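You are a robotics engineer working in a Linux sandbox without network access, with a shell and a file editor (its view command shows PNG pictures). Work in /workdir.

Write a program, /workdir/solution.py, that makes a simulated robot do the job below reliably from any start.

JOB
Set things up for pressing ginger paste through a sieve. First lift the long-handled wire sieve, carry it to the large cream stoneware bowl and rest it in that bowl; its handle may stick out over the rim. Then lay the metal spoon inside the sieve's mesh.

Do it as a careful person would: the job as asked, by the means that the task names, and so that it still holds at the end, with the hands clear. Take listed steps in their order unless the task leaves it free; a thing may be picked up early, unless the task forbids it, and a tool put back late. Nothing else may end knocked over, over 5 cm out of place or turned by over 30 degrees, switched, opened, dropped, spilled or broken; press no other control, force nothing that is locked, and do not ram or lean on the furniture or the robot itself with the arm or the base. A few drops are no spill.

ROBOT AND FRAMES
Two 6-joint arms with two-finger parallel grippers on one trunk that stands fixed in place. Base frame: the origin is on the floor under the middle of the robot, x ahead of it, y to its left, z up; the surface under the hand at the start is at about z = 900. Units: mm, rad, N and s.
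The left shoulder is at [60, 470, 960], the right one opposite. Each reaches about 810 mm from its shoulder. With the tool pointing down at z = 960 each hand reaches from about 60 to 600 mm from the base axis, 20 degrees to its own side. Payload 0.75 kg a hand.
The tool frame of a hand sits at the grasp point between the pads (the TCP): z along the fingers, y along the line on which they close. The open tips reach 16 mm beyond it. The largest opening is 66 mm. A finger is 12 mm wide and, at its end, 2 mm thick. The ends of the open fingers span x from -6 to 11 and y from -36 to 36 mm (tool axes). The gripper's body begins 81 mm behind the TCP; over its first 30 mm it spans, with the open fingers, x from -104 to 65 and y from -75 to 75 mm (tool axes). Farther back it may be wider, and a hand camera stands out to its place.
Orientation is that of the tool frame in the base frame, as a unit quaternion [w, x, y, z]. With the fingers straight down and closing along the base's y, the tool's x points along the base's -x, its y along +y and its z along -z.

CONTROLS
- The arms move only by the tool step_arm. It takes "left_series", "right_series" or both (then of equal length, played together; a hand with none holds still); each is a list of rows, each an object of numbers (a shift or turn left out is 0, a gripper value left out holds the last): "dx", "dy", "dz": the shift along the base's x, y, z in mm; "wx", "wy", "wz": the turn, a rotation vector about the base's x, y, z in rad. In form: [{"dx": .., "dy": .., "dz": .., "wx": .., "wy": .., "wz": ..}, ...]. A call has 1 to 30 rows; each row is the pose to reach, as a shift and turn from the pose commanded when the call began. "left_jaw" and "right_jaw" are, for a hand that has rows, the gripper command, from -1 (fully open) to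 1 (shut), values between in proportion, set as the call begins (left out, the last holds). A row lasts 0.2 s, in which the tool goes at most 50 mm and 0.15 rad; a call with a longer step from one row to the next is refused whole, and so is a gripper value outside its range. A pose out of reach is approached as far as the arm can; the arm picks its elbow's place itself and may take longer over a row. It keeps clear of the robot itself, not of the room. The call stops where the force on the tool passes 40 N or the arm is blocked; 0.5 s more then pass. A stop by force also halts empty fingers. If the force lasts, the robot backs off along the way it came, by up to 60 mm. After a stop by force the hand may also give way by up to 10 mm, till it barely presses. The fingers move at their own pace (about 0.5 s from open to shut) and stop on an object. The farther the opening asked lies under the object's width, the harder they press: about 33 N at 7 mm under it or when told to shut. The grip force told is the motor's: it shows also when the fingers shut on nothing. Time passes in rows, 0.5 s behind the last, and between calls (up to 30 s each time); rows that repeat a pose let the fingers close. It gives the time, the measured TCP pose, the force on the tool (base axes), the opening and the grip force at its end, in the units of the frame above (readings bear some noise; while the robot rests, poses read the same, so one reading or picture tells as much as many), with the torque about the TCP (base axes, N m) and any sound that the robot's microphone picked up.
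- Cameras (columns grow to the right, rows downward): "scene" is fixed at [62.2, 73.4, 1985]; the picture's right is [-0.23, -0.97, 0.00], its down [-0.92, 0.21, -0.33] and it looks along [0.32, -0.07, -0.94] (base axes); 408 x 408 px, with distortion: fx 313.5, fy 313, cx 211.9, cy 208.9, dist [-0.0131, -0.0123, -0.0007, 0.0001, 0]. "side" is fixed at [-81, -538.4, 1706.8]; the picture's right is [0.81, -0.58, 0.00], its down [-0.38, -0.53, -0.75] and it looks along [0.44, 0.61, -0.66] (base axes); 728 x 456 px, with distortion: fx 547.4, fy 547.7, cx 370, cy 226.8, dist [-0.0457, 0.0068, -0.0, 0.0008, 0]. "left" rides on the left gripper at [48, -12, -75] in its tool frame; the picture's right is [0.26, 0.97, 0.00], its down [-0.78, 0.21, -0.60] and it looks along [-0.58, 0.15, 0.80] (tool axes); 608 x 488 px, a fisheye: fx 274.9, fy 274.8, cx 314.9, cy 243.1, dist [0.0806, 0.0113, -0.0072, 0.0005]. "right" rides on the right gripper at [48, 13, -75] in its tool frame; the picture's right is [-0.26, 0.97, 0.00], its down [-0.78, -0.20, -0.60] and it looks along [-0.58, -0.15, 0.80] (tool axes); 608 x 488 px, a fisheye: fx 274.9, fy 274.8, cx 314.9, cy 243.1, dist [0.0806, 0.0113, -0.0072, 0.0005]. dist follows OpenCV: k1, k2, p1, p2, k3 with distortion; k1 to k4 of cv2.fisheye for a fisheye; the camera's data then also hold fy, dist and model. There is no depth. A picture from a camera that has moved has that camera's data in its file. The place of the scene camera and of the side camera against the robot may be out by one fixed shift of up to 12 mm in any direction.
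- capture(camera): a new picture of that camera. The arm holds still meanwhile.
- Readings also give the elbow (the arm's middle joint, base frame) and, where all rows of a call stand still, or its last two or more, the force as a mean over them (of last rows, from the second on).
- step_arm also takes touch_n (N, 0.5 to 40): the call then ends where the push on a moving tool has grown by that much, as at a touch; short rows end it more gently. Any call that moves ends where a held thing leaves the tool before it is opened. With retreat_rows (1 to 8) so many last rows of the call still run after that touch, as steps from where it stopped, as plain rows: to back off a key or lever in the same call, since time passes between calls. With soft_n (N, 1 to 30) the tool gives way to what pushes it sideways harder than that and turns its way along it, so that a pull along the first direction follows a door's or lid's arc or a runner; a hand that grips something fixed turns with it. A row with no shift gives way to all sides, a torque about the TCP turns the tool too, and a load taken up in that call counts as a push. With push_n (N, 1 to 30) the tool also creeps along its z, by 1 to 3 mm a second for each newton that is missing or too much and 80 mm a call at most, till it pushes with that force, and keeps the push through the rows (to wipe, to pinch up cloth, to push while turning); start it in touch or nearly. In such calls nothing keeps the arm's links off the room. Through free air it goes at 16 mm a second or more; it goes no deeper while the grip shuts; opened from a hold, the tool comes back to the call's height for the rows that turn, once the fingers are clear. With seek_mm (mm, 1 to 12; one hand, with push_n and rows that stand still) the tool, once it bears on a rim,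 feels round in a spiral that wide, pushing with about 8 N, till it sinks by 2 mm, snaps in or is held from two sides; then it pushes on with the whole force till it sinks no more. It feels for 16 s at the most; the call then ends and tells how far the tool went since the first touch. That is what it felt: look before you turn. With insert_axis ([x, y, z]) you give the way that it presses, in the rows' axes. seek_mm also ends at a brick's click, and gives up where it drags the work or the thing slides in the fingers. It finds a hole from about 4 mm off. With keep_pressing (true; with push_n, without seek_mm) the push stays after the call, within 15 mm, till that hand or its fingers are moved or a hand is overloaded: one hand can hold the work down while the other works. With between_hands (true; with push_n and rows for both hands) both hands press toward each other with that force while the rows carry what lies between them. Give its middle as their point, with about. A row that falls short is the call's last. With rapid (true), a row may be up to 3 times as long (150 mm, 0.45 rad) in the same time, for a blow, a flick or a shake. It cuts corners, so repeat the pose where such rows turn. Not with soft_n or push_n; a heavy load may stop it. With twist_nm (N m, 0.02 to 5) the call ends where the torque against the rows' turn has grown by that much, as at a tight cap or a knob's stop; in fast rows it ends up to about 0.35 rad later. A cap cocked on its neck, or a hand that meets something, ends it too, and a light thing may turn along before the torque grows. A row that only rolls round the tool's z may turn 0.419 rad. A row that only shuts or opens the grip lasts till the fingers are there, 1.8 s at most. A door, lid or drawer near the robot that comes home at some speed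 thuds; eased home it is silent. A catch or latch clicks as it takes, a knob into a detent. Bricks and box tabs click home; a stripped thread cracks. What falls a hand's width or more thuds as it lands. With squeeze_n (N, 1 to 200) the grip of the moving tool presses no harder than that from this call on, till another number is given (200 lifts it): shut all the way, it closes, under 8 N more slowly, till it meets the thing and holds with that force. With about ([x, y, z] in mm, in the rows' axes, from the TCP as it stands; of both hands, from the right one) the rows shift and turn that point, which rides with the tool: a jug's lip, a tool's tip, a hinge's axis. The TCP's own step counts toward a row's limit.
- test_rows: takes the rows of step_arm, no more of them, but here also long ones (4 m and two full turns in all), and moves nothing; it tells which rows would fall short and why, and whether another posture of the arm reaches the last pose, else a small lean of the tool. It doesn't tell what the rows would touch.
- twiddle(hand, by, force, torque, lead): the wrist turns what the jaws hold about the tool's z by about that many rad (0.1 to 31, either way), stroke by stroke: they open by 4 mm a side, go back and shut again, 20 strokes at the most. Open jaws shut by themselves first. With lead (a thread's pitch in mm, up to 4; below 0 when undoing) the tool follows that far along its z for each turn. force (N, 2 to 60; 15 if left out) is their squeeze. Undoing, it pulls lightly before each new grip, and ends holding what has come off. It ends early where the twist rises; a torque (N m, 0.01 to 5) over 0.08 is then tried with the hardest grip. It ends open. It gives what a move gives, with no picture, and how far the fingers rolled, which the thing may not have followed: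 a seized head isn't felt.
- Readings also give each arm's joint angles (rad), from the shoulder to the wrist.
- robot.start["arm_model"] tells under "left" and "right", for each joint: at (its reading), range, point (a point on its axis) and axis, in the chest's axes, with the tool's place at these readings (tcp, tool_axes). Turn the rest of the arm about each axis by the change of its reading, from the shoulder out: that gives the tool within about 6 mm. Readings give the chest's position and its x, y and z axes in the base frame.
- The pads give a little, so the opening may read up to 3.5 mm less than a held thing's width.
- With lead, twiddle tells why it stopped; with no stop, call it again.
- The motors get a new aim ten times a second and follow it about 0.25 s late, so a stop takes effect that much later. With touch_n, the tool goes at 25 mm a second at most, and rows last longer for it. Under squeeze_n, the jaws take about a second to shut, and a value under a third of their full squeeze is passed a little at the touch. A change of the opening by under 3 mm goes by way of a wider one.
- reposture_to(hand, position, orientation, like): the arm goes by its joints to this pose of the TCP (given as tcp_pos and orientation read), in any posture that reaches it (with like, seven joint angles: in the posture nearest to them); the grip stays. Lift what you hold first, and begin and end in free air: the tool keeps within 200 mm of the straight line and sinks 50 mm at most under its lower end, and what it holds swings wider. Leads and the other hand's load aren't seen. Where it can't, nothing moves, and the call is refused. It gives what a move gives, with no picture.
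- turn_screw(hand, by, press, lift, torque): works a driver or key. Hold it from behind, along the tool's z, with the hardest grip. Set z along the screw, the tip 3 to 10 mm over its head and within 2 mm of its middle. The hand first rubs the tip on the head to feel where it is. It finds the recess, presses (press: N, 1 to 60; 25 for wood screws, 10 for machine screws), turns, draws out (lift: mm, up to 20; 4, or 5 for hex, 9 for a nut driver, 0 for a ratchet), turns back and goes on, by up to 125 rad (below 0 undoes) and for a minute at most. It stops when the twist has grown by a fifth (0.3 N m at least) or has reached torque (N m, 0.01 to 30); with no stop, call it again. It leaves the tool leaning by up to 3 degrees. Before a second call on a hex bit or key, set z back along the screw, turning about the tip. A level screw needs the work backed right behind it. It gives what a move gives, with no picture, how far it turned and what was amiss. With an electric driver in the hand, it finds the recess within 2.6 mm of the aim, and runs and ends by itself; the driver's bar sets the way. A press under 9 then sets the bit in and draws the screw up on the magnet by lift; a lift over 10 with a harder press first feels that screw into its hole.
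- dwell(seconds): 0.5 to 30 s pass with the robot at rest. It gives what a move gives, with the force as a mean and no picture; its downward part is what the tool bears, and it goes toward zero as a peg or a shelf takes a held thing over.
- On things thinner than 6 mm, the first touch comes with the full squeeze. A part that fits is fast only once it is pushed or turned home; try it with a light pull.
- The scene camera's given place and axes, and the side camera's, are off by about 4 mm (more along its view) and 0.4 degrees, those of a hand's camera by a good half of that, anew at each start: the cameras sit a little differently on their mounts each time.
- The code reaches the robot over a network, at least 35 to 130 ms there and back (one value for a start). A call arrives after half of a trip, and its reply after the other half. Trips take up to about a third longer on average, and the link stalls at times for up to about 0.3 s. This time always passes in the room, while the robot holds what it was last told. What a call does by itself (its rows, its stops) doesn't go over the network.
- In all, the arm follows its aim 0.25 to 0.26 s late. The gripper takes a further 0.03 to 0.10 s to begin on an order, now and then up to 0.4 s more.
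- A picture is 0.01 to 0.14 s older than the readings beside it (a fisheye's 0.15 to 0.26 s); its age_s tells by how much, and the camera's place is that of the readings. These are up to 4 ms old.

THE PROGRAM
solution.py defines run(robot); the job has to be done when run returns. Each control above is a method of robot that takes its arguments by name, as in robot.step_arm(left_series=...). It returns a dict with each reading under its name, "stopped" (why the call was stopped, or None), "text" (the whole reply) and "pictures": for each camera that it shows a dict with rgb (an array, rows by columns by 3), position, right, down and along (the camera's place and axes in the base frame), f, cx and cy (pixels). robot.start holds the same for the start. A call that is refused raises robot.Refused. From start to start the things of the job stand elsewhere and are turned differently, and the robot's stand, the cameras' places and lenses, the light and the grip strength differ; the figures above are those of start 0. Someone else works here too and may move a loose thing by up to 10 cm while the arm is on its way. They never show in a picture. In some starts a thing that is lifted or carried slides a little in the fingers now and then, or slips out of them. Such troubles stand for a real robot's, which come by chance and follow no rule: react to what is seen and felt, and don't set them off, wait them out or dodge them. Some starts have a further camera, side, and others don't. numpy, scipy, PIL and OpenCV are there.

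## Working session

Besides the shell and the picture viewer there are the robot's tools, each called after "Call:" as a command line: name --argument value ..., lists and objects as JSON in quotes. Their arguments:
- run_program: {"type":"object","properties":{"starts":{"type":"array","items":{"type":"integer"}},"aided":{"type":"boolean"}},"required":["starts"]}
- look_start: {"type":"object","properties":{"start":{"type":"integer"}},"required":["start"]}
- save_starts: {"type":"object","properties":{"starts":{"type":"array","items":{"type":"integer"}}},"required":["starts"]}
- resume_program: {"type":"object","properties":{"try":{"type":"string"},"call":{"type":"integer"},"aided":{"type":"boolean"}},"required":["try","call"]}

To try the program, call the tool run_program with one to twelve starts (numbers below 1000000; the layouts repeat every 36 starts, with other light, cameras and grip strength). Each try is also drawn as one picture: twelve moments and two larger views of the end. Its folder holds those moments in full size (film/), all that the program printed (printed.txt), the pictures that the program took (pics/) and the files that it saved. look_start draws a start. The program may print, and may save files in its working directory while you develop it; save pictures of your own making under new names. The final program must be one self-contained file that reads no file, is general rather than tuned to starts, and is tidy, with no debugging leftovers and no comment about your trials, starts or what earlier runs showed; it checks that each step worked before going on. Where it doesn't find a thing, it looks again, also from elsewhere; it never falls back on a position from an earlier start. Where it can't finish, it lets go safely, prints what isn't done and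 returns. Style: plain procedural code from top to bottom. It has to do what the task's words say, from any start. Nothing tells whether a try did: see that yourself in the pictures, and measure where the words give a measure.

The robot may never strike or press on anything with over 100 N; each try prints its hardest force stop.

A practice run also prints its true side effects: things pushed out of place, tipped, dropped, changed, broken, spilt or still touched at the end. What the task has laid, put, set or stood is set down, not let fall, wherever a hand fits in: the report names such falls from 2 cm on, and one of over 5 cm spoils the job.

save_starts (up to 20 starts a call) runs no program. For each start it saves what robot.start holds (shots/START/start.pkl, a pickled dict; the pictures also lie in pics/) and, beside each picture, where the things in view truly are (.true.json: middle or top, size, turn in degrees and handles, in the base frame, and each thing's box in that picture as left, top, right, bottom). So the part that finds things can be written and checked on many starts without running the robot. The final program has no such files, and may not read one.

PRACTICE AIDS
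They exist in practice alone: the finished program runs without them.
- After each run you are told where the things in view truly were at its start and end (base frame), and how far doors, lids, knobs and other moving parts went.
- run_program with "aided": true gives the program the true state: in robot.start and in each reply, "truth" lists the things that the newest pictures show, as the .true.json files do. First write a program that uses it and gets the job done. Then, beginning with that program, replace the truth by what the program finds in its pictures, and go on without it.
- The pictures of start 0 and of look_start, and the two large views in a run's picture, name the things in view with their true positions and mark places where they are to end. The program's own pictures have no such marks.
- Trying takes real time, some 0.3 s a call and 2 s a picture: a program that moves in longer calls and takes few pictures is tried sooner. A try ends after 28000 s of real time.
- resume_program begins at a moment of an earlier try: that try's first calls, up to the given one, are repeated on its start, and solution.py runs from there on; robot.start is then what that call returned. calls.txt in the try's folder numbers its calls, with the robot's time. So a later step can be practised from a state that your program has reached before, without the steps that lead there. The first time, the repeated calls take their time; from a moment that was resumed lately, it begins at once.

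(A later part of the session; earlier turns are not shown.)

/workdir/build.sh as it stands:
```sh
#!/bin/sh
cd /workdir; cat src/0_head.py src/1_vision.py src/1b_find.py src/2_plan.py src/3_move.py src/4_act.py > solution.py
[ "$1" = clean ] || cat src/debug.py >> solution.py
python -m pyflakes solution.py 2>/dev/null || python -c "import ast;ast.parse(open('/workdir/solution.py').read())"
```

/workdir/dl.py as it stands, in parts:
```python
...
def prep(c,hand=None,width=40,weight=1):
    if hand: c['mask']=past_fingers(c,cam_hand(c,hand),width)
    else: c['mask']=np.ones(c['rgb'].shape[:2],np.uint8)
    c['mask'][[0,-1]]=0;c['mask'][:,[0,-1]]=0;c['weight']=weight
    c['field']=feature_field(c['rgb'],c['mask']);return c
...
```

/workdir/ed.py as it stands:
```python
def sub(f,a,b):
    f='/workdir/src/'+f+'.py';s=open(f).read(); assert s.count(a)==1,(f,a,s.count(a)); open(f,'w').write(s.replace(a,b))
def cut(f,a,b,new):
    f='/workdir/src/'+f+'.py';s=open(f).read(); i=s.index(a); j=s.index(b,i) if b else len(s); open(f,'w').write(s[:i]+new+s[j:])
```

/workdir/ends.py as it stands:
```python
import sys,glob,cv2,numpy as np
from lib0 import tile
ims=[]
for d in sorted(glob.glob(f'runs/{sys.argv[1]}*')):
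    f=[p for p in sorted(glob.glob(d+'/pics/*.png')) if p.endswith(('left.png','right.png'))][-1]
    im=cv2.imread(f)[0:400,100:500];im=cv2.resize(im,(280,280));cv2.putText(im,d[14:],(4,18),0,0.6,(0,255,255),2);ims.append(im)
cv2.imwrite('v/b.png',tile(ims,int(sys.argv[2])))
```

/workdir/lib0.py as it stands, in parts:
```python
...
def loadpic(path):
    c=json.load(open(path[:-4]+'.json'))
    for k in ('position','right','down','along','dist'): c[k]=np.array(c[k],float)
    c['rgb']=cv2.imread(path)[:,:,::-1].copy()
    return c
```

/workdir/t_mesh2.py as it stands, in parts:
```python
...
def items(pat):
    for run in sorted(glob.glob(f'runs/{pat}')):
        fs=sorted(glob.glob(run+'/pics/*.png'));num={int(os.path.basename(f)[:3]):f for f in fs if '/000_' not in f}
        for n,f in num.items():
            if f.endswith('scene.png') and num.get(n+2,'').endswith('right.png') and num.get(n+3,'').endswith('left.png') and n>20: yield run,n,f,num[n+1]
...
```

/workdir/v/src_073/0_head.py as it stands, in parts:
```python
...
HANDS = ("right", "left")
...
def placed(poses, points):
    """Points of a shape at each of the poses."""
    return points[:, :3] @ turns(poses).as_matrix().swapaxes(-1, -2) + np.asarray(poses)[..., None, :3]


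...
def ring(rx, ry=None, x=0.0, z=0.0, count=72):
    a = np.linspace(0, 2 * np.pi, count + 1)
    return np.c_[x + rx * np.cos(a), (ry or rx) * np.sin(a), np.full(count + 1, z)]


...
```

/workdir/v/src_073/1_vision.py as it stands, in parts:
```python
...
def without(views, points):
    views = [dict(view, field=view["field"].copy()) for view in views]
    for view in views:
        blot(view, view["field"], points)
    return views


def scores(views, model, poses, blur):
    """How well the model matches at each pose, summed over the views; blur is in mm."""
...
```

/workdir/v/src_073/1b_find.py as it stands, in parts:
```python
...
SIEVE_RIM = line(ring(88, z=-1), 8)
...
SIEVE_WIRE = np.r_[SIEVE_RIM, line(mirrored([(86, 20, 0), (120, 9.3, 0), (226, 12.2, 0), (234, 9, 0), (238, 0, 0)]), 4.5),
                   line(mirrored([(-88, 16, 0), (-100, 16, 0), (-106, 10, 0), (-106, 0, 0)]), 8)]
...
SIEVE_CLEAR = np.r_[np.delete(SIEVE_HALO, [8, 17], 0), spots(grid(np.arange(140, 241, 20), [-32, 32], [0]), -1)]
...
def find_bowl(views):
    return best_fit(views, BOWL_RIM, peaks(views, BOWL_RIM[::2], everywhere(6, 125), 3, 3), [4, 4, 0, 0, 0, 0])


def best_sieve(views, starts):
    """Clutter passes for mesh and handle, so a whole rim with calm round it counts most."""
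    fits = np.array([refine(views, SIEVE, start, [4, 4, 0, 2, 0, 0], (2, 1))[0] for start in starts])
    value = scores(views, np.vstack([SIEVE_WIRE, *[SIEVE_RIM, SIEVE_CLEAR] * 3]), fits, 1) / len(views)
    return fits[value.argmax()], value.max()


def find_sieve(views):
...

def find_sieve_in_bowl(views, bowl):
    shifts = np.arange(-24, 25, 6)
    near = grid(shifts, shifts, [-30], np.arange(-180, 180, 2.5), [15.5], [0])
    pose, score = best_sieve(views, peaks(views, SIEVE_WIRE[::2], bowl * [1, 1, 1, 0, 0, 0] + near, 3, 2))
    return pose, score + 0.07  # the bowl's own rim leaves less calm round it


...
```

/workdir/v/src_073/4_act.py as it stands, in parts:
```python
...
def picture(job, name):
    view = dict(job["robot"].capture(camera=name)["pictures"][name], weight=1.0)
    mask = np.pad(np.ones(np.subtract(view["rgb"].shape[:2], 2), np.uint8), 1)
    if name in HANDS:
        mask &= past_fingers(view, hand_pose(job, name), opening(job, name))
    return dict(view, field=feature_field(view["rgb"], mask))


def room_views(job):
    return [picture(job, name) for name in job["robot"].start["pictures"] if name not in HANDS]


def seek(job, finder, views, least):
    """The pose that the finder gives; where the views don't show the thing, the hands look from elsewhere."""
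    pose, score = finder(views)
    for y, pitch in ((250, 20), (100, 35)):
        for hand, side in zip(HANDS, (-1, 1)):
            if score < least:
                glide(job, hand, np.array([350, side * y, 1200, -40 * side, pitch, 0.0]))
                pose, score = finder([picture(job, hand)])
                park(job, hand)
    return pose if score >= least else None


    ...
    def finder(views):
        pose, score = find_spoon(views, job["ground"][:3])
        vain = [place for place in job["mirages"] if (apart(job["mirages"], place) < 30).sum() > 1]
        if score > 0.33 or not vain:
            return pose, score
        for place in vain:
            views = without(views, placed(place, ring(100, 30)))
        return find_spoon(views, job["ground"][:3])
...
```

```bash
cd /workdir && cat > e_tmp.py <<'E'
from ed import *
sub('1b_find','''def find_sieve_in_bowl(views, bowl):
    shifts''','''def find_sieve_in_bowl(views, bowl):
    """An arm may hide the bowl from one camera, so a clear sight by the other alone counts too."""
    shifts''')
sub('1b_find','''    return pose, score + 0.07  # the bowl's''','''    alone = max(best_sieve([view], [pose])[1] for view in views)
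    return pose, max(score, alone - 0.1) + 0.07  # the bowl's''')
sub('4_act','''    """The pose that the finder gives; where the views don't show the thing, the hands look from elsewhere."""
    pose, score = finder(views)
''','''    """The pose that the finder gives; where the views don't show the thing, the hands look from elsewhere."""
    pose, score = finder(views)
    if score < least and len(views) > 1:  # a parked arm may block the side camera
        pose, score = finder(views[:1])
''')
sub('4_act','''    return [picture(job, name) for name in job["robot"].start["pictures"] if name not in HANDS]''',
'''    return [picture(job, name) for name in ("scene", "side") if name in job["robot"].start["pictures"]]''')
E
python e_tmp.py; cat > t_occ.py <<'E'
from dl import *
from multiprocessing import Pool
def one(d):
    P=sorted(glob.glob(d+'/pics/*.png')); num=lambda p:int(os.path.basename(p)[:3]); out=[]
    byn={num(p):p for p in P if num(p)}
    S=[n for n,p in byn.items() if p.endswith('scene.png') and (byn.get(n+2,'').endswith('right.png') and byn.get(n+3,'').endswith('left.png') or byn.get(n+1,'').endswith('right.png') and byn.get(n+2,'').endswith('left.png'))]
    if '4127' in d: S.append(59)
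    for n in (S[0],S[-1]):
        fixed=[prep(loadpic(byn[k])) for k in (n,n+1) if byn.get(k,'').endswith(('scene.png','side.png'))]
        bowl,bs=find_bowl(fixed); t='n%3d '%n
        for v in (fixed,fixed[:1]):
            i=find_sieve_in_bowl(v,bowl)[1]
            p,s=find_sieve(without(v,placed(bowl,np.r_[ring(136), ring(80, z=-125)])))
            t+=' | in %.2f out %.2f %s'%(i,s,('(%d %d %d)'%tuple(p[[0,1,3]])) if n<10 else '')
        out.append(t)
    return d,out
with Pool(2) as p:
    for d,o in p.imap(one,sorted(glob.glob('runs/073*')+glob.glob('runs/071*')+glob.glob('runs/069*'))): print(d[5:],'   '.join(x.ljust(80) for x in o).rstrip(),flush=True)
E
time OMP_NUM_THREADS=1 python t_occ.py
```

```text
069_start4033 n  6  | in 0.32 out 0.37 (352 -173 -90) | in 0.30 out 0.51 (349 -162 -88)          n117  | in 0.46 out 0.22  | in 0.56 out 0.20
069_start4036 n  6  | in 0.22 out 0.56 (346 -188 -90) | in 0.23 out 0.59 (344 -185 -89)          n110  | in 0.56 out 0.16  | in 0.54 out 0.33
069_start4039 n  6  | in 0.28 out 0.61 (353 -163 -90) | in 0.28 out 0.56 (353 -164 -90)          n186  | in 0.60 out 0.18  | in 0.51 out 0.27
069_start4042 n  6  | in 0.31 out 0.64 (354 -69 -90) | in 0.30 out 0.63 (354 -68 -90)            n164  | in 0.52 out 0.11  | in 0.61 out 0.22
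069_start4045 n  6  | in 0.29 out 0.52 (357 -179 -90) | in 0.24 out 0.53 (361 -183 -89)          n122  | in 0.54 out 0.13  | in 0.64 out 0.32
069_start4048 n  6  | in 0.29 out 0.49 (350 -157 -89) | in 0.32 out 0.52 (350 -164 -91)          n109  | in 0.50 out 0.20  | in 0.60 out 0.32
069_start4051 n  6  | in 0.26 out 0.59 (348 -61 -89) | in 0.32 out 0.58 (353 -59 -89)            n247  | in 0.60 out 0.16  | in 0.68 out 0.24
069_start4054 n  6  | in 0.24 out 0.53 (352 -69 -89) | in 0.28 out 0.56 (352 -70 -89)            n519  | in 0.59 out 0.19  | in 0.69 out 0.28
069_start4057 n  6  | in 0.27 out 0.55 (344 -172 -89) | in 0.26 out 0.50 (351 -174 -89)          n126  | in 0.55 out 0.20  | in 0.65 out 0.25
069_start4060 n  6  | in 0.25 out 0.45 (402 -18 -90) | in 0.27 out 0.49 (406 -22 -89)            n216  | in 0.51 out 0.19  | in 0.52 out 0.27
069_start4063 n  6  | in 0.31 out 0.41 (357 -169 -90) | in 0.34 out 0.54 (358 -168 -91)          n121  | in 0.57 out 0.15  | in 0.61 out 0.25
069_start4066 n  6  | in 0.25 out 0.59 (348 -176 -89) | in 0.28 out 0.50 (345 -177 -91)          n138  | in 0.49 out 0.21  | in 0.52 out 0.30
071_start4068 n  6  | in 0.24 out 0.43 (337 -130 -87) | in 0.26 out 0.47 (338 -132 -86)          n172  | in 0.53 out 0.23  | in 0.61 out 0.26
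071_start4071 n  6  | in 0.28 out 0.61 (454 45 -89) | in 0.31 out 0.57 (455 37 -92)              n165  | in 0.52 out 0.23  | in 0.51 out 0.23
071_start4074 n  6  | in 0.26 out 0.46 (405 -214 -90) | in 0.28 out 0.48 (413 -214 -90)          n127  | in 0.51 out 0.17  | in 0.61 out 0.33
071_start4077 n  6  | in 0.26 out 0.60 (349 -213 -89) | in 0.28 out 0.57 (350 -212 -90)          n128  | in 0.47 out 0.14  | in 0.54 out 0.24
071_start4080 n  6  | in 0.23 out 0.56 (349 -182 -90) | in 0.33 out 0.55 (350 -183 -88)          n274  | in 0.45 out 0.14  | in 0.55 out 0.27
071_start4083 n  6  | in 0.25 out 0.41 (409 -119 -90) | in 0.30 out 0.46 (406 -124 -89)          n228  | in 0.57 out 0.17  | in 0.64 out 0.30
071_start4086 n  6  | in 0.20 out 0.38 (400 -115 -91) | in 0.28 out 0.51 (406 -106 -91)          n157  | in 0.51 out 0.24  | in 0.61 out 0.29
071_start4089 n  6  | in 0.28 out 0.52 (354 -208 -89) | in 0.30 out 0.53 (352 -207 -89)          n215  | in 0.55 out 0.19  | in 0.59 out 0.26
071_start4092 n  6  | in 0.21 out 0.43 (344 -71 -89) | in 0.29 out 0.39 (345 -72 -89)            n220  | in 0.49 out 0.21  | in 0.47 out 0.28
071_start4095 n  6  | in 0.24 out 0.49 (349 -170 -89) | in 0.37 out 0.52 (349 -169 -89)          n180  | in 0.55 out 0.17  | in 0.57 out 0.25
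071_start4098 n  6  | in 0.25 out 0.33 (352 -223 -89) | in 0.24 out 0.49 (359 -221 -90)          n185  | in 0.43 out 0.12  | in 0.51 out 0.27
071_start4101 n  6  | in 0.24 out 0.56 (350 -173 -89) | in 0.30 out 0.59 (349 -172 -89)          n148  | in 0.57 out 0.23  | in 0.67 out 0.31
073_start4106 n  6  | in 0.23 out 0.44 (398 -113 -90) | in 0.30 out 0.60 (394 -114 -88)          n217  | in 0.53 out 0.16  | in 0.60 out 0.26
073_start4109 n  6  | in 0.26 out 0.48 (341 -169 -89) | in 0.35 out 0.52 (341 -177 -89)          n120  | in 0.46 out 0.21  | in 0.56 out 0.27
073_start4112 n  6  | in 0.21 out 0.43 (349 -181 -90) | in 0.23 out 0.49 (356 -181 -89)          n175  | in 0.58 out 0.15  | in 0.69 out 0.28
073_start4115 n  6  | in 0.20 out 0.43 (401 -162 -89) | in 0.24 out 0.46 (401 -168 -89)          n165  | in 0.47 out 0.18  | in 0.56 out 0.27
073_start4118 n  6  | in 0.23 out 0.53 (409 -119 -90) | in 0.25 out 0.49 (416 -118 -89)          n154  | in 0.51 out 0.22  | in 0.55 out 0.25
073_start4121 n  6  | in 0.25 out 0.46 (339 -217 -89) | in 0.29 out 0.52 (337 -210 -90)          n114  | in 0.60 out 0.22  | in 0.65 out 0.22
073_start4124 n  6  | in 0.28 out 0.47 (348 -182 -90) | in 0.25 out 0.53 (350 -182 -89)          n141  | in 0.53 out 0.12  | in 0.63 out 0.28
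073_start4127 n  6  | in 0.26 out 0.48 (341 -216 -89) | in 0.25 out 0.46 (348 -218 -89)          n 59  | in 0.46 out 0.11  | in 0.56 out 0.26
073_start4130 n  6  | in 0.20 out 0.45 (403 -175 -90) | in 0.23 out 0.51 (413 -176 -90)          n117  | in 0.47 out 0.12  | in 0.46 out 0.24
073_start4133 n  6  | in 0.26 out 0.41 (404 -132 -89) | in 0.35 out 0.50 (407 -114 -90)          n188  | in 0.57 out 0.12  | in 0.65 out 0.30
073_start4136 n  6  | in 0.26 out 0.55 (347 -174 -89) | in 0.30 out 0.56 (348 -174 -89)          n153  | in 0.51 out 0.16  | in 0.61 out 0.27
073_start4139 n  6  | in 0.37 out 0.40 (395 -5 -91) | in 0.36 out 0.67 (394 -10 -90)             n177  | in 0.49 out 0.23  | in 0.59 out 0.21
real	1m43.362s
user	3m22.201s
sys	0m0.886s
```

```bash
cd /workdir && cat > e_tmp.py <<'E'
from ed import *
sub('1b_find','''    """An arm may hide the bowl from one camera, so a clear sight by the other alone counts too."""
''','')
sub('1b_find','''    alone = max(best_sieve([view], [pose])[1] for view in views)
    return pose, max(score, alone - 0.1) + 0.07  # the bowl's''','''    return pose, score + 0.07  # the bowl's''')
sub('1b_find','''    value = scores(views, np.vstack([SIEVE_WIRE, *[SIEVE_RIM, SIEVE_CLEAR] * 3]), fits, 1) / len(views)
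''','''    each = np.array([scores([view], np.vstack([SIEVE_WIRE, *[SIEVE_RIM, SIEVE_CLEAR] * 3]), fits, 1) for view in views])
    value = np.maximum(each.mean(0), each.max(0) - 0.11)  # an arm may hide the sieve from one of the cameras
''')
E
python e_tmp.py; sed -i 's/for v in (fixed,fixed\[:1\])/for v in (fixed,)/; s/ljust(80)/ljust(45)/' t_occ.py; time OMP_NUM_THREADS=1 python t_occ.py
```

```text
069_start4033 n  6  | in 0.29 out 0.45 (355 -185 -90)         n117  | in 0.44 out 0.22
069_start4036 n  6  | in 0.22 out 0.56 (346 -188 -90)         n110  | in 0.56 out 0.18
069_start4039 n  6  | in 0.26 out 0.61 (353 -163 -90)         n186  | in 0.59 out 0.25
069_start4042 n  6  | in 0.31 out 0.64 (354 -69 -90)          n164  | in 0.52 out 0.11
069_start4045 n  6  | in 0.29 out 0.52 (356 -179 -90)         n122  | in 0.54 out 0.13
069_start4048 n  6  | in 0.28 out 0.49 (350 -157 -89)         n109  | in 0.49 out 0.20
069_start4051 n  6  | in 0.26 out 0.59 (348 -61 -89)          n247  | in 0.60 out 0.17
069_start4054 n  6  | in 0.24 out 0.53 (351 -69 -89)          n519  | in 0.55 out 0.19
069_start4057 n  6  | in 0.23 out 0.55 (344 -172 -89)         n126  | in 0.53 out 0.20
069_start4060 n  6  | in 0.25 out 0.45 (404 -23 -91)          n216  | in 0.51 out 0.19
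069_start4063 n  6  | in 0.31 out 0.41 (357 -169 -90)         n121  | in 0.56 out 0.15
069_start4066 n  6  | in 0.29 out 0.59 (348 -176 -89)         n138  | in 0.49 out 0.21
071_start4068 n  6  | in 0.24 out 0.43 (337 -130 -87)         n172  | in 0.53 out 0.23
071_start4071 n  6  | in 0.27 out 0.61 (454 45 -89)           n165  | in 0.52 out 0.23
071_start4074 n  6  | in 0.26 out 0.46 (404 -214 -90)         n127  | in 0.50 out 0.17
071_start4077 n  6  | in 0.26 out 0.60 (349 -213 -89)         n128  | in 0.47 out 0.13
071_start4080 n  6  | in 0.23 out 0.56 (349 -183 -90)         n274  | in 0.44 out 0.14
071_start4083 n  6  | in 0.25 out 0.41 (409 -119 -90)         n228  | in 0.57 out 0.17
071_start4086 n  6  | in 0.20 out 0.38 (401 -115 -91)         n157  | in 0.50 out 0.25
071_start4089 n  6  | in 0.28 out 0.53 (352 -208 -89)         n215  | in 0.55 out 0.19
071_start4092 n  6  | in 0.19 out 0.43 (344 -71 -89)          n220  | in 0.49 out 0.21
071_start4095 n  6  | in 0.24 out 0.49 (348 -170 -89)         n180  | in 0.54 out 0.17
071_start4098 n  6  | in 0.25 out 0.33 (352 -223 -89)         n185  | in 0.42 out 0.12
071_start4101 n  6  | in 0.24 out 0.56 (350 -173 -89)         n148  | in 0.56 out 0.23
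073_start4106 n  6  | in 0.23 out 0.44 (398 -113 -90)         n217  | in 0.48 out 0.16
073_start4109 n  6  | in 0.27 out 0.48 (341 -169 -89)         n120  | in 0.45 out 0.21
073_start4112 n  6  | in 0.19 out 0.43 (349 -181 -90)         n175  | in 0.53 out 0.15
073_start4115 n  6  | in 0.18 out 0.43 (401 -162 -89)         n165  | in 0.47 out 0.18
073_start4118 n  6  | in 0.23 out 0.53 (409 -119 -90)         n154  | in 0.51 out 0.22
073_start4121 n  6  | in 0.25 out 0.46 (339 -217 -89)         n114  | in 0.60 out 0.22
073_start4124 n  6  | in 0.28 out 0.47 (348 -182 -90)         n141  | in 0.49 out 0.13
073_start4127 n  6  | in 0.23 out 0.48 (348 -218 -91)         n 59  | in 0.45 out 0.11
073_start4130 n  6  | in 0.20 out 0.45 (403 -175 -90)         n117  | in 0.47 out 0.12
073_start4133 n  6  | in 0.27 out 0.49 (404 -132 -89)         n188  | in 0.57 out 0.12
073_start4136 n  6  | in 0.26 out 0.55 (347 -174 -89)         n153  | in 0.49 out 0.16
073_start4139 n  6  | in 0.36 out 0.54 (395 -5 -91)           n177  | in 0.47 out 0.23
real	1m9.913s
user	2m15.665s
sys	0m0.740s
```

```bash
cd /workdir && ./build.sh clean && awk 'length>125{print FILENAME": "FNR}' solution.py; cp solution.py v/sol_clean_074.py; cp -r src v/src_074; diff v/sol_clean_073.py solution.py
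```

```text
311c311,312
<     value = scores(views, np.vstack([SIEVE_WIRE, *[SIEVE_RIM, SIEVE_CLEAR] * 3]), fits, 1) / len(views)
---
>     each = np.array([scores([view], np.vstack([SIEVE_WIRE, *[SIEVE_RIM, SIEVE_CLEAR] * 3]), fits, 1) for view in views])
>     value = np.maximum(each.mean(0), each.max(0) - 0.11)  # an arm may hide the sieve from one of the cameras
861c862
<     return [picture(job, name) for name in job["robot"].start["pictures"] if name not in HANDS]
---
>     return [picture(job, name) for name in ("scene", "side") if name in job["robot"].start["pictures"]]
866a868,869
>     if score < least and len(views) > 1:  # a parked arm may block the side camera
>         pose, score = finder(views[:1])
```

Call:
run_program --starts '[4141,4144,4147,4150,4153,4155,4159,4163,4165,4168,4171,4174]' --aided false

```text
start 4141: the program ran to its end; ended at 195 s after 107 calls; force stops 0; side effects: sieve was let fall 3 cm into its place; picture: runs/074_start4141/film.png
truly, at the start (base frame, mm): sieve middle [350.0, -230.0, 946.0], turned -90.0 degrees; stoneware mixing bowl middle [400.0, 70.0, 962.0], turned -90.0 degrees; spoon middle [579.0, -81.0, 909.0], turned -94.0 degrees; yellow citrus reamer middle [524.0, -337.0, 1030.0], turned -90.0 degrees; batter tub lid middle [423.0, -535.0, 1105.0], turned -90.0 degrees; juicer cup middle [516.0, -336.0, 961.0], turned -90.0 degrees; batter tub middle [423.0, -535.0, 1003.0], turned -90.0 degrees; gold jar lid middle [644.0, -253.0, 1022.0], turned -70.0 degrees; hand soap pump middle [675.0, -186.0, 1091.0], slid to -0.0 (shut 0.0, open 12.0)
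truly, at the end (base frame, mm): sieve middle [330.0, 11.0, 991.0], turned -143.0 degrees; stoneware mixing bowl middle [399.0, 69.0, 962.0], turned -87.0 degrees; spoon middle [375.0, 87.0, 967.0], turned -89.0 degrees; batter tub lid middle [423.0, -535.0, 1105.0], turned -90.0 degrees; batter tub middle [423.0, -535.0, 1003.0], turned -90.0 degrees; yellow citrus reamer middle [524.0, -337.0, 1030.0], turned -90.0 degrees; spare tub lid middle [577.0, -709.0, 1107.0], turned -90.0 degrees; juicer cup middle [516.0, -336.0, 961.0], turned -90.0 degrees
truly, parts that move: hand soap pump slides from 0 (shut) to 12 (open) mm: -0 at the start, -0 to -0 on the way, -0 at the end; front lid clip turns from 0 (shut) to 110 (open) degrees: 0 at the start, 0 to 0 on the way, 0 at the end; left lid clip turns from 0 (shut) to 110 (open) degrees: 0 at the start, 0 to 0 on the way, 0 at the end
Done: the sieve rests in the bowl and the spoon lies in its mesh.

start 4144: the program ran to its end; ended at 357 s after 193 calls; force stops 0; side effects: none; picture: runs/074_start4144/film.png
truly, at the start (base frame, mm): sieve middle [350.0, -230.0, 946.0], turned -90.0 degrees; stoneware mixing bowl middle [367.0, 115.0, 962.0], turned 172.0 degrees; spoon middle [515.0, -140.0, 909.0], turned -74.0 degrees; yellow citrus reamer middle [524.0, -337.0, 1030.0], turned -90.0 degrees; batter tub lid middle [423.0, -535.0, 1105.0], turned -90.0 degrees; juicer cup middle [516.0, -337.0, 961.0], turned -90.0 degrees; batter tub middle [423.0, -535.0, 1003.0], turned -90.0 degrees; gold jar lid middle [644.0, -253.0, 1022.0], turned -70.0 degrees; hand soap pump middle [675.0, -186.0, 1091.0], slid to -0.0 (shut 0.0, open 12.0)
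truly, at the end (base frame, mm): sieve middle [297.0, 66.0, 990.0], turned -148.0 degrees; stoneware mixing bowl middle [367.0, 115.0, 962.0], turned 172.0 degrees; spoon middle [317.0, 92.0, 984.0], turned 20.0 degrees; batter tub lid middle [423.0, -535.0, 1105.0], turned -90.0 degrees; batter tub middle [423.0, -535.0, 1003.0], turned -90.0 degrees; yellow citrus reamer middle [524.0, -337.0, 1030.0], turned -90.0 degrees; spare tub lid middle [577.0, -709.0, 1107.0], turned -90.0 degrees; juicer cup middle [516.0, -337.0, 961.0], turned -90.0 degrees
truly, parts that move: hand soap pump slides from 0 (shut) to 12 (open) mm: -0 at the start, -0 to -0 on the way, -0 at the end; front lid clip turns from 0 (shut) to 110 (open) degrees: 0 at the start, 0 to 0 on the way, 0 at the end; left lid clip turns from 0 (shut) to 110 (open) degrees: 0 at the start, 0 to 0 on the way, 0 at the end
Done: the sieve rests in the bowl and the spoon lies in its mesh.

start 4147: the program ran to its end; ended at 210 s after 112 calls; force stops 0; side effects: none; picture: runs/074_start4147/film.png
truly, at the start (base frame, mm): sieve middle [350.0, -230.0, 946.0], turned -90.0 degrees; stoneware mixing bowl middle [360.0, 114.0, 962.0], turned -86.0 degrees; spoon middle [585.0, -90.0, 909.0], turned -75.0 degrees; yellow citrus reamer middle [524.0, -337.0, 1030.0], turned -90.0 degrees; batter tub lid middle [423.0, -535.0, 1105.0], turned -90.0 degrees; juicer cup middle [516.0, -337.0, 961.0], turned -90.0 degrees; gold jar lid middle [644.0, -253.0, 1022.0], turned -70.0 degrees; hand soap pump middle [675.0, -186.0, 1091.0], slid to -0.0 (shut 0.0, open 12.0); batter tub middle [423.0, -535.0, 1003.0], turned -90.0 degrees; ginger paste jar middle [644.0,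 -253.0, 962.0], turned -70.0 degrees
truly, at the end (base frame, mm): sieve middle [288.0, 61.0, 991.0], turned -143.0 degrees; stoneware mixing bowl middle [360.0, 114.0, 962.0], turned -86.0 degrees; spoon middle [322.0, 138.0, 972.0], turned -86.0 degrees; batter tub lid middle [423.0, -535.0, 1105.0], turned -90.0 degrees; batter tub middle [423.0, -535.0, 1003.0], turned -90.0 degrees; yellow citrus reamer middle [524.0, -337.0, 1030.0], turned -90.0 degrees; spare tub lid middle [577.0, -709.0, 1107.0], turned -90.0 degrees; juicer cup middle [516.0, -337.0, 961.0], turned -90.0 degrees
truly, parts that move: hand soap pump slides from 0 (shut) to 12 (open) mm: -0 at the start, -0 to -0 on the way, -0 at the end; front lid clip turns from 0 (shut) to 110 (open) degrees: 0 at the start, 0 to 0 on the way, 0 at the end
Done: the sieve rests in the bowl and the spoon lies in its mesh.

start 4150: the program ran to its end; ended at 274 s after 144 calls; force stops 0; side effects: none; picture: runs/074_start4150/film.png
truly, at the start (base frame, mm): sieve middle [350.0, -130.0, 946.0], turned -90.0 degrees; stoneware mixing bowl middle [400.0, 170.0, 962.0], turned -90.0 degrees; spoon middle [509.0, -68.0, 909.0], turned 110.0 degrees; batter tub lid middle [423.0, -435.0, 1105.0], turned -90.0 degrees; batter tub middle [423.0, -435.0, 1003.0], turned -90.0 degrees; spare tub lid middle [577.0, -609.0, 1107.0], turned -90.0 degrees; spare tub middle [577.0, -612.0, 1004.0], turned -90.0 degrees; yellow citrus reamer middle [524.0, -237.0, 1030.0], turned -90.0 degrees; juicer cup middle [516.0, -236.0, 961.0], turned -90.0 degrees; steel milk jug middle [619.0, -286.0, 947.0], turned -150.0 degrees
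truly, at the end (base frame, mm): sieve middle [327.0, 116.0, 991.0], turned -142.0 degrees; stoneware mixing bowl middle [400.0, 170.0, 962.0], turned -90.0 degrees; spoon middle [346.0, 147.0, 985.0], turned 16.0 degrees; batter tub lid middle [423.0, -435.0, 1105.0], turned -90.0 degrees; batter tub middle [423.0, -435.0, 1003.0], turned -90.0 degrees; spare tub lid middle [577.0, -609.0, 1107.0], turned -90.0 degrees; spare tub middle [577.0, -612.0, 1004.0], turned -90.0 degrees; yellow citrus reamer middle [524.0, -237.0, 1030.0], turned -90.0 degrees
truly, parts that move: hand soap pump slides from 0 (shut) to 12 (open) mm: -0 at the start, -0 to -0 on the way, -0 at the end; front lid clip turns from 0 (shut) to 110 (open) degrees: 0 at the start, 0 to 0 on the way, 0 at the end; left lid clip turns from 0 (shut) to 110 (open) degrees: 0 at the start, 0 to 0 on the way, 0 at the end
Done: the sieve rests in the bowl and the spoon lies in its mesh.

start 4153: the program ran to its end; ended at 200 s after 111 calls; force stops 0; side effects: none; picture: runs/074_start4153/film.png
truly, at the start (base frame, mm): sieve middle [350.0, -230.0, 946.0], turned -90.0 degrees; stoneware mixing bowl middle [360.0, 117.0, 962.0], turned -177.0 degrees; spoon middle [493.0, -162.0, 909.0], turned 101.0 degrees; yellow citrus reamer middle [524.0, -337.0, 1030.0], turned -90.0 degrees; juicer cup middle [516.0, -336.0, 961.0], turned -90.0 degrees; batter tub lid middle [423.0, -535.0, 1105.0], turned -90.0 degrees; hand soap pump middle [675.0, -186.0, 1091.0], slid to -0.0 (shut 0.0, open 12.0); gold jar lid middle [644.0, -253.0, 1022.0], turned -70.0 degrees; batter tub middle [423.0, -535.0, 1003.0], turned -90.0 degrees; ginger paste jar middle [644.0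, -253.0, 962.0], turned -70.0 degrees
truly, at the end (base frame, mm): sieve middle [286.0, 60.0, 990.0], turned -154.0 degrees; stoneware mixing bowl middle [358.0, 111.0, 962.0], turned -173.0 degrees; spoon middle [343.0, 128.0, 967.0], turned -84.0 degrees; batter tub lid middle [423.0, -535.0, 1105.0], turned -90.0 degrees; batter tub middle [423.0, -535.0, 1003.0], turned -90.0 degrees; yellow citrus reamer middle [524.0, -337.0, 1030.0], turned -90.0 degrees; spare tub lid middle [577.0, -709.0, 1107.0], turned -90.0 degrees; juicer cup middle [516.0, -336.0, 961.0], turned -90.0 degrees
truly, parts that move: hand soap pump slides from 0 (shut) to 12 (open) mm: -0 at the start, -0 to -0 on the way, -0 at the end; front lid clip turns from 0 (shut) to 110 (open) degrees: 0 at the start, 0 to 0 on the way, 0 at the end; left lid clip turns from 0 (shut) to 110 (open) degrees: 0 at the start, 0 to 0 on the way, 0 at the end
Done: the sieve rests in the bowl and the spoon lies in its mesh.

start 4155: the program ran to its end; ended at 346 s after 177 calls; force stops 0; side effects: none; picture: runs/074_start4155/film.png
truly, at the start (base frame, mm): sieve middle [400.0, -180.0, 946.0], turned -90.0 degrees; stoneware mixing bowl middle [408.0, 153.0, 962.0], turned 91.0 degrees; spoon middle [646.0, 28.0, 909.0], turned 155.0 degrees; batter tub lid middle [473.0, -485.0, 1105.0], turned -90.0 degrees; batter tub middle [473.0, -485.0, 1003.0], turned -90.0 degrees; yellow citrus reamer middle [574.0, -287.0, 1030.0], turned -90.0 degrees; spare tub lid middle [627.0, -659.0, 1107.0], turned -90.0 degrees; juicer cup middle [566.0, -286.0, 961.0], turned -90.0 degrees; spare tub middle [627.0, -662.0, 1004.0], turned -90.0 degrees
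truly, at the end (base frame, mm): sieve middle [346.0, 91.0, 990.0], turned -131.0 degrees; stoneware mixing bowl middle [408.0, 152.0, 962.0], turned 93.0 degrees; spoon middle [360.0, 120.0, 985.0], turned 36.0 degrees; batter tub lid middle [473.0, -485.0, 1105.0], turned -90.0 degrees; batter tub middle [473.0, -485.0, 1003.0], turned -90.0 degrees; spare tub lid middle [627.0, -659.0, 1107.0], turned -90.0 degrees; yellow citrus reamer middle [574.0, -287.0, 1030.0], turned -90.0 degrees
truly, parts that move: hand soap pump slides from 0 (shut) to 12 (open) mm: -0 at the start, -0 to -0 on the way, -0 at the end; front lid clip turns from 0 (shut) to 110 (open) degrees: 0 at the start, 0 to 0 on the way, 0 at the end; left lid clip turns from 0 (shut) to 110 (open) degrees: 0 at the start, 0 to 0 on the way, 0 at the end
Done: the sieve rests in the bowl and the spoon lies in its mesh.

start 4159: the program ran to its end; ended at 196 s after 112 calls; force stops 0; side effects: none; picture: runs/074_start4159/film.png
truly, at the start (base frame, mm): sieve middle [350.0, -130.0, 946.0], turned -90.0 degrees; stoneware mixing bowl middle [362.0, 195.0, 962.0], turned 90.0 degrees; spoon middle [567.0, 47.0, 909.0], turned -90.0 degrees; batter tub lid middle [423.0, -435.0, 1105.0], turned -90.0 degrees; batter tub middle [423.0, -435.0, 1003.0], turned -90.0 degrees; spare tub lid middle [577.0, -609.0, 1107.0], turned -90.0 degrees; spare tub middle [577.0, -612.0, 1004.0], turned -90.0 degrees; yellow citrus reamer middle [524.0, -237.0, 1030.0], turned -90.0 degrees; juicer cup middle [516.0, -236.0, 961.0], turned -90.0 degrees; steel milk jug middle [619.0, -286.0, 947.0], turned -150.0 degrees
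truly, at the end (base frame, mm): sieve middle [297.0, 132.0, 991.0], turned -135.0 degrees; stoneware mixing bowl middle [362.0, 195.0, 962.0], turned 90.0 degrees; spoon middle [323.0, 148.0, 986.0], turned 40.0 degrees; batter tub lid middle [423.0, -435.0, 1105.0], turned -90.0 degrees; batter tub middle [423.0, -435.0, 1003.0], turned -90.0 degrees; spare tub lid middle [577.0, -609.0, 1107.0], turned -90.0 degrees; spare tub middle [577.0, -612.0, 1004.0], turned -90.0 degrees; yellow citrus reamer middle [524.0, -237.0, 1030.0], turned -90.0 degrees
truly, parts that move: hand soap pump slides from 0 (shut) to 12 (open) mm: -0 at the start, -0 to -0 on the way, -0 at the end; front lid clip turns from 0 (shut) to 110 (open) degrees: 0 at the start, 0 to 0 on the way, 0 at the end; left lid clip turns from 0 (shut) to 110 (open) degrees: 0 at the start, 0 to 0 on the way, 0 at the end
Done: the sieve rests in the bowl and the spoon lies in its mesh.

start 4163: the program ran to its end; ended at 182 s after 102 calls; force stops 0; side effects: none; picture: runs/074_start4163/film.png
truly, at the start (base frame, mm): sieve middle [350.0, -280.0, 946.0], turned -90.0 degrees; stoneware mixing bowl middle [365.0, 59.0, 962.0], turned 173.0 degrees; spoon middle [582.0, -157.0, 909.0], turned 2.0 degrees; yellow citrus reamer middle [524.0, -387.0, 1030.0], turned -90.0 degrees; juicer cup middle [516.0, -386.0, 961.0], turned -90.0 degrees; batter tub lid middle [423.0, -585.0, 1105.0], turned -90.0 degrees; hand soap pump middle [675.0, -236.0, 1091.0], slid to -0.0 (shut 0.0, open 12.0); gold jar lid middle [644.0, -303.0, 1022.0], turned -70.0 degrees; batter tub middle [423.0, -585.0, 1003.0], turned -90.0 degrees
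truly, at the end (base frame, mm): sieve middle [280.0, 36.0, 990.0], turned -168.0 degrees; stoneware mixing bowl middle [365.0, 59.0, 962.0], turned 172.0 degrees; spoon middle [320.0, 36.0, 984.0], turned 24.0 degrees; batter tub lid middle [423.0, -585.0, 1105.0], turned -90.0 degrees; batter tub middle [423.0, -585.0, 1003.0], turned -90.0 degrees; yellow citrus reamer middle [524.0, -387.0, 1030.0], turned -90.0 degrees; juicer cup middle [516.0, -386.0, 961.0], turned -90.0 degrees; spare tub lid middle [577.0, -759.0, 1107.0], turned -90.0 degrees
truly, parts that move: hand soap pump slides from 0 (shut) to 12 (open) mm: -0 at the start, -0 to -0 on the way, -0 at the end; front lid clip turns from 0 (shut) to 110 (open) degrees: 0 at the start, 0 to 0 on the way, 0 at the end; left lid clip turns from 0 (shut) to 110 (open) degrees: 0 at the start, 0 to 0 on the way, 0 at the end; back lid clip turns from 0 (shut) to 110 (open) degrees: 0 at the start, 0 to 0 on the way, 0 at the end
Done: the sieve rests in the bowl and the spoon lies in its mesh.

start 4165: the program ran to its end; ended at 200 s after 112 calls; force stops 0; side effects: none; picture: runs/074_start4165/film.png
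truly, at the start (base frame, mm): sieve middle [350.0, -230.0, 946.0], turned -90.0 degrees; stoneware mixing bowl middle [375.0, 95.0, 962.0], turned -93.0 degrees; spoon middle [530.0, -130.0, 909.0], turned 0.0 degrees; yellow citrus reamer middle [524.0, -337.0, 1030.0], turned -90.0 degrees; batter tub lid middle [423.0, -535.0, 1105.0], turned -90.0 degrees; juicer cup middle [516.0, -337.0, 961.0], turned -90.0 degrees; gold jar lid middle [644.0, -253.0, 1022.0], turned -70.0 degrees; hand soap pump middle [675.0, -186.0, 1091.0], slid to -0.0 (shut 0.0, open 12.0); batter tub middle [423.0, -535.0, 1003.0], turned -90.0 degrees; ginger paste jar middle [644.0, -253.0, 962.0], turned -70.0 degrees
truly, at the end (base frame, mm): sieve middle [294.0, 57.0, 990.0], turned -150.0 degrees; stoneware mixing bowl middle [375.0, 95.0, 962.0], turned -96.0 degrees; spoon middle [339.0, 61.0, 983.0], turned 63.0 degrees; batter tub lid middle [423.0, -535.0, 1105.0], turned -90.0 degrees; batter tub middle [423.0, -535.0, 1003.0], turned -90.0 degrees; yellow citrus reamer middle [524.0, -337.0, 1030.0], turned -90.0 degrees; spare tub lid middle [577.0, -709.0, 1107.0], turned -90.0 degrees; juicer cup middle [516.0, -337.0, 961.0], turned -90.0 degrees
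truly, parts that move: hand soap pump slides from 0 (shut) to 12 (open) mm: -0 at the start, -0 to -0 on the way, -0 at the end; front lid clip turns from 0 (shut) to 110 (open) degrees: 0 at the start, 0 to 0 on the way, 0 at the end; left lid clip turns from 0 (shut) to 110 (open) degrees: 0 at the start, 0 to 0 on the way, 0 at the end
Done: the sieve rests in the bowl and the spoon lies in its mesh.

start 4168: the program ran to its end; ended at 468 s after 182 calls; force stops 0; side effects: spoon was dropped, not set down; spoon was let fall 7 cm into its place; picture: runs/074_start4168/film.png
truly, at the start (base frame, mm): sieve middle [400.0, -80.0, 946.0], turned -90.0 degrees; stoneware mixing bowl middle [450.0, 220.0, 962.0], turned -90.0 degrees; spoon middle [635.0, 99.0, 909.0], turned -87.0 degrees; batter tub lid middle [473.0, -385.0, 1105.0], turned -90.0 degrees; batter tub middle [473.0, -385.0, 1003.0], turned -90.0 degrees; spare tub lid middle [627.0, -559.0, 1107.0], turned -90.0 degrees; spare tub middle [627.0, -562.0, 1004.0], turned -90.0 degrees; yellow citrus reamer middle [574.0, -187.0, 1030.0], turned -90.0 degrees; juicer cup middle [566.0, -186.0, 961.0], turned -90.0 degrees
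truly, at the end (base frame, mm): sieve middle [399.0, 295.0, 991.0], turned 122.0 degrees; stoneware mixing bowl middle [450.0, 220.0, 962.0], turned -91.0 degrees; spoon middle [776.0, 118.0, 909.0], turned -116.0 degrees; batter tub lid middle [473.0, -385.0, 1105.0], turned -90.0 degrees; batter tub middle [473.0, -385.0, 1003.0], turned -90.0 degrees; spare tub lid middle [627.0, -559.0, 1107.0], turned -90.0 degrees
truly, parts that move: hand soap pump slides from 0 (shut) to 12 (open) mm: -0 at the start, -0 to -0 on the way, -0 at the end; front lid clip turns from 0 (shut) to 110 (open) degrees: 0 at the start, 0 to 0 on the way, 0 at the end; right lid clip turns from 0 (shut) to 110 (open) degrees: 0 at the start, 0 to 0 on the way, 0 at the end
Not done: the spoon is not in the sieve; it did not work out in sixteen goes

start 4171: the program ran to its end; ended at 276 s after 137 calls; force stops 0; side effects: none; picture: runs/074_start4171/film.png
truly, at the start (base frame, mm): sieve middle [350.0, -230.0, 946.0], turned -90.0 degrees; stoneware mixing bowl middle [400.0, 70.0, 962.0], turned -90.0 degrees; spoon middle [598.0, -80.0, 909.0], turned -84.0 degrees; batter tub lid middle [423.0, -535.0, 1105.0], turned -90.0 degrees; yellow citrus reamer middle [524.0, -337.0, 1030.0], turned -90.0 degrees; juicer cup middle [516.0, -337.0, 961.0], turned -90.0 degrees; batter tub middle [423.0, -535.0, 1003.0], turned -90.0 degrees; gold jar lid middle [644.0, -253.0, 1022.0], turned -70.0 degrees; hand soap pump middle [675.0, -186.0, 1091.0], slid to -0.0 (shut 0.0, open 12.0); ginger paste jar middle [644.0, -253.0, 962.0], turned -70.0 degrees; steel milk jug middle [619.0, -386.0, 947.0], turned -150.0 degrees
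truly, at the end (base frame, mm): sieve middle [332.0, 29.0, 988.0], turned -149.0 degrees; stoneware mixing bowl middle [396.0, 68.0, 962.0], turned -86.0 degrees; spoon middle [412.0, 134.0, 982.0], turned -138.0 degrees; batter tub lid middle [423.0, -535.0, 1105.0], turned -90.0 degrees; batter tub middle [423.0, -535.0, 1003.0], turned -90.0 degrees; yellow citrus reamer middle [524.0, -337.0, 1030.0], turned -90.0 degrees; spare tub lid middle [577.0, -709.0, 1107.0], turned -90.0 degrees; juicer cup middle [516.0, -337.0, 961.0], turned -90.0 degrees
truly, parts that move: hand soap pump slides from 0 (shut) to 12 (open) mm: -0 at the start, -0 to -0 on the way, -0 at the end; front lid clip turns from 0 (shut) to 110 (open) degrees: 0 at the start, 0 to 0 on the way, 0 at the end; left lid clip turns from 0 (shut) to 110 (open) degrees: 0 at the start, 0 to 0 on the way, 0 at the end
Done: the sieve rests in the bowl and the spoon lies in its mesh.

start 4174: the program ran to its end; ended at 180 s after 98 calls; force stops 0; side effects: none; picture: runs/074_start4174/film.png
truly, at the start (base frame, mm): sieve middle [350.0, -230.0, 946.0], turned -90.0 degrees; stoneware mixing bowl middle [351.0, 88.0, 962.0], turned -90.0 degrees; spoon middle [528.0, -118.0, 909.0], turned -92.0 degrees; yellow citrus reamer middle [524.0, -337.0, 1030.0], turned -90.0 degrees; batter tub lid middle [423.0, -535.0, 1105.0], turned -90.0 degrees; juicer cup middle [516.0, -337.0, 961.0], turned -90.0 degrees; batter tub middle [423.0, -535.0, 1003.0], turned -90.0 degrees; gold jar lid middle [644.0, -253.0, 1022.0], turned -70.0 degrees; hand soap pump middle [675.0, -186.0, 1091.0], slid to -0.0 (shut 0.0, open 12.0)
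truly, at the end (base frame, mm): sieve middle [270.0, 49.0, 991.0], turned -160.0 degrees; stoneware mixing bowl middle [351.0, 88.0, 962.0], turned -90.0 degrees; spoon middle [349.0, 124.0, 966.0], turned -90.0 degrees; batter tub lid middle [423.0, -535.0, 1105.0], turned -90.0 degrees; batter tub middle [423.0, -535.0, 1003.0], turned -90.0 degrees; yellow citrus reamer middle [524.0, -337.0, 1030.0], turned -90.0 degrees; spare tub lid middle [577.0, -709.0, 1107.0], turned -90.0 degrees; juicer cup middle [516.0, -337.0, 961.0], turned -90.0 degrees
truly, parts that move: hand soap pump slides from 0 (shut) to 12 (open) mm: -0 at the start, -0 to -0 on the way, -0 at the end; front lid clip turns from 0 (shut) to 110 (open) degrees: 0 at the start, 0 to 0 on the way, 0 at the end; left lid clip turns from 0 (shut) to 110 (open) degrees: 0 at the start, 0 to 0 on the way, 0 at the end
Done: the sieve rests in the bowl and the spoon lies in its mesh.
```

```bash
cd /workdir; python ends.py 074 4; ls runs/074_start4168/pics | grep png | tr '\n' ' '
```

```text
000_left.png 000_right.png 000_scene.png 000_side.png 006_scene.png 007_side.png 008_right.png 009_left.png 015_right.png 021_right.png 053_scene.png 054_side.png 055_right.png 056_left.png 060_scene.png 061_side.png 062_left.png 066_left.png 073_left.png 079_left.png 096_scene.png 097_side.png 113_scene.png 114_side.png 115_right.png 116_left.png 121_right.png 129_right.png 136_right.png 157_scene.png 158_side.png 159_right.png 160_left.png 161_scene.png 162_side.png 163_right.png 164_left.png 165_scene.png 166_side.png 167_right.png 168_left.png 169_scene.png 170_side.png 171_right.png 172_left.png 173_scene.png 174_side.png 175_right.png 176_left.png 177_scene.png 178_side.png 179_right.png 180_left.png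 181_scene.png 182_side.png 183_right.png 184_left.png 185_scene.png 186_side.png 187_right.png 188_left.png 189_scene.png 190_side.png 191_right.png 192_left.png 193_scene.png 194_side.png 195_right.png 196_left.png 197_scene.png 198_side.png 199_right.png 200_left.png 201_scene.png 202_side.png 203_right.png 204_left.png 205_scene.png 206_side.png 207_right.png 208_left.png 
```

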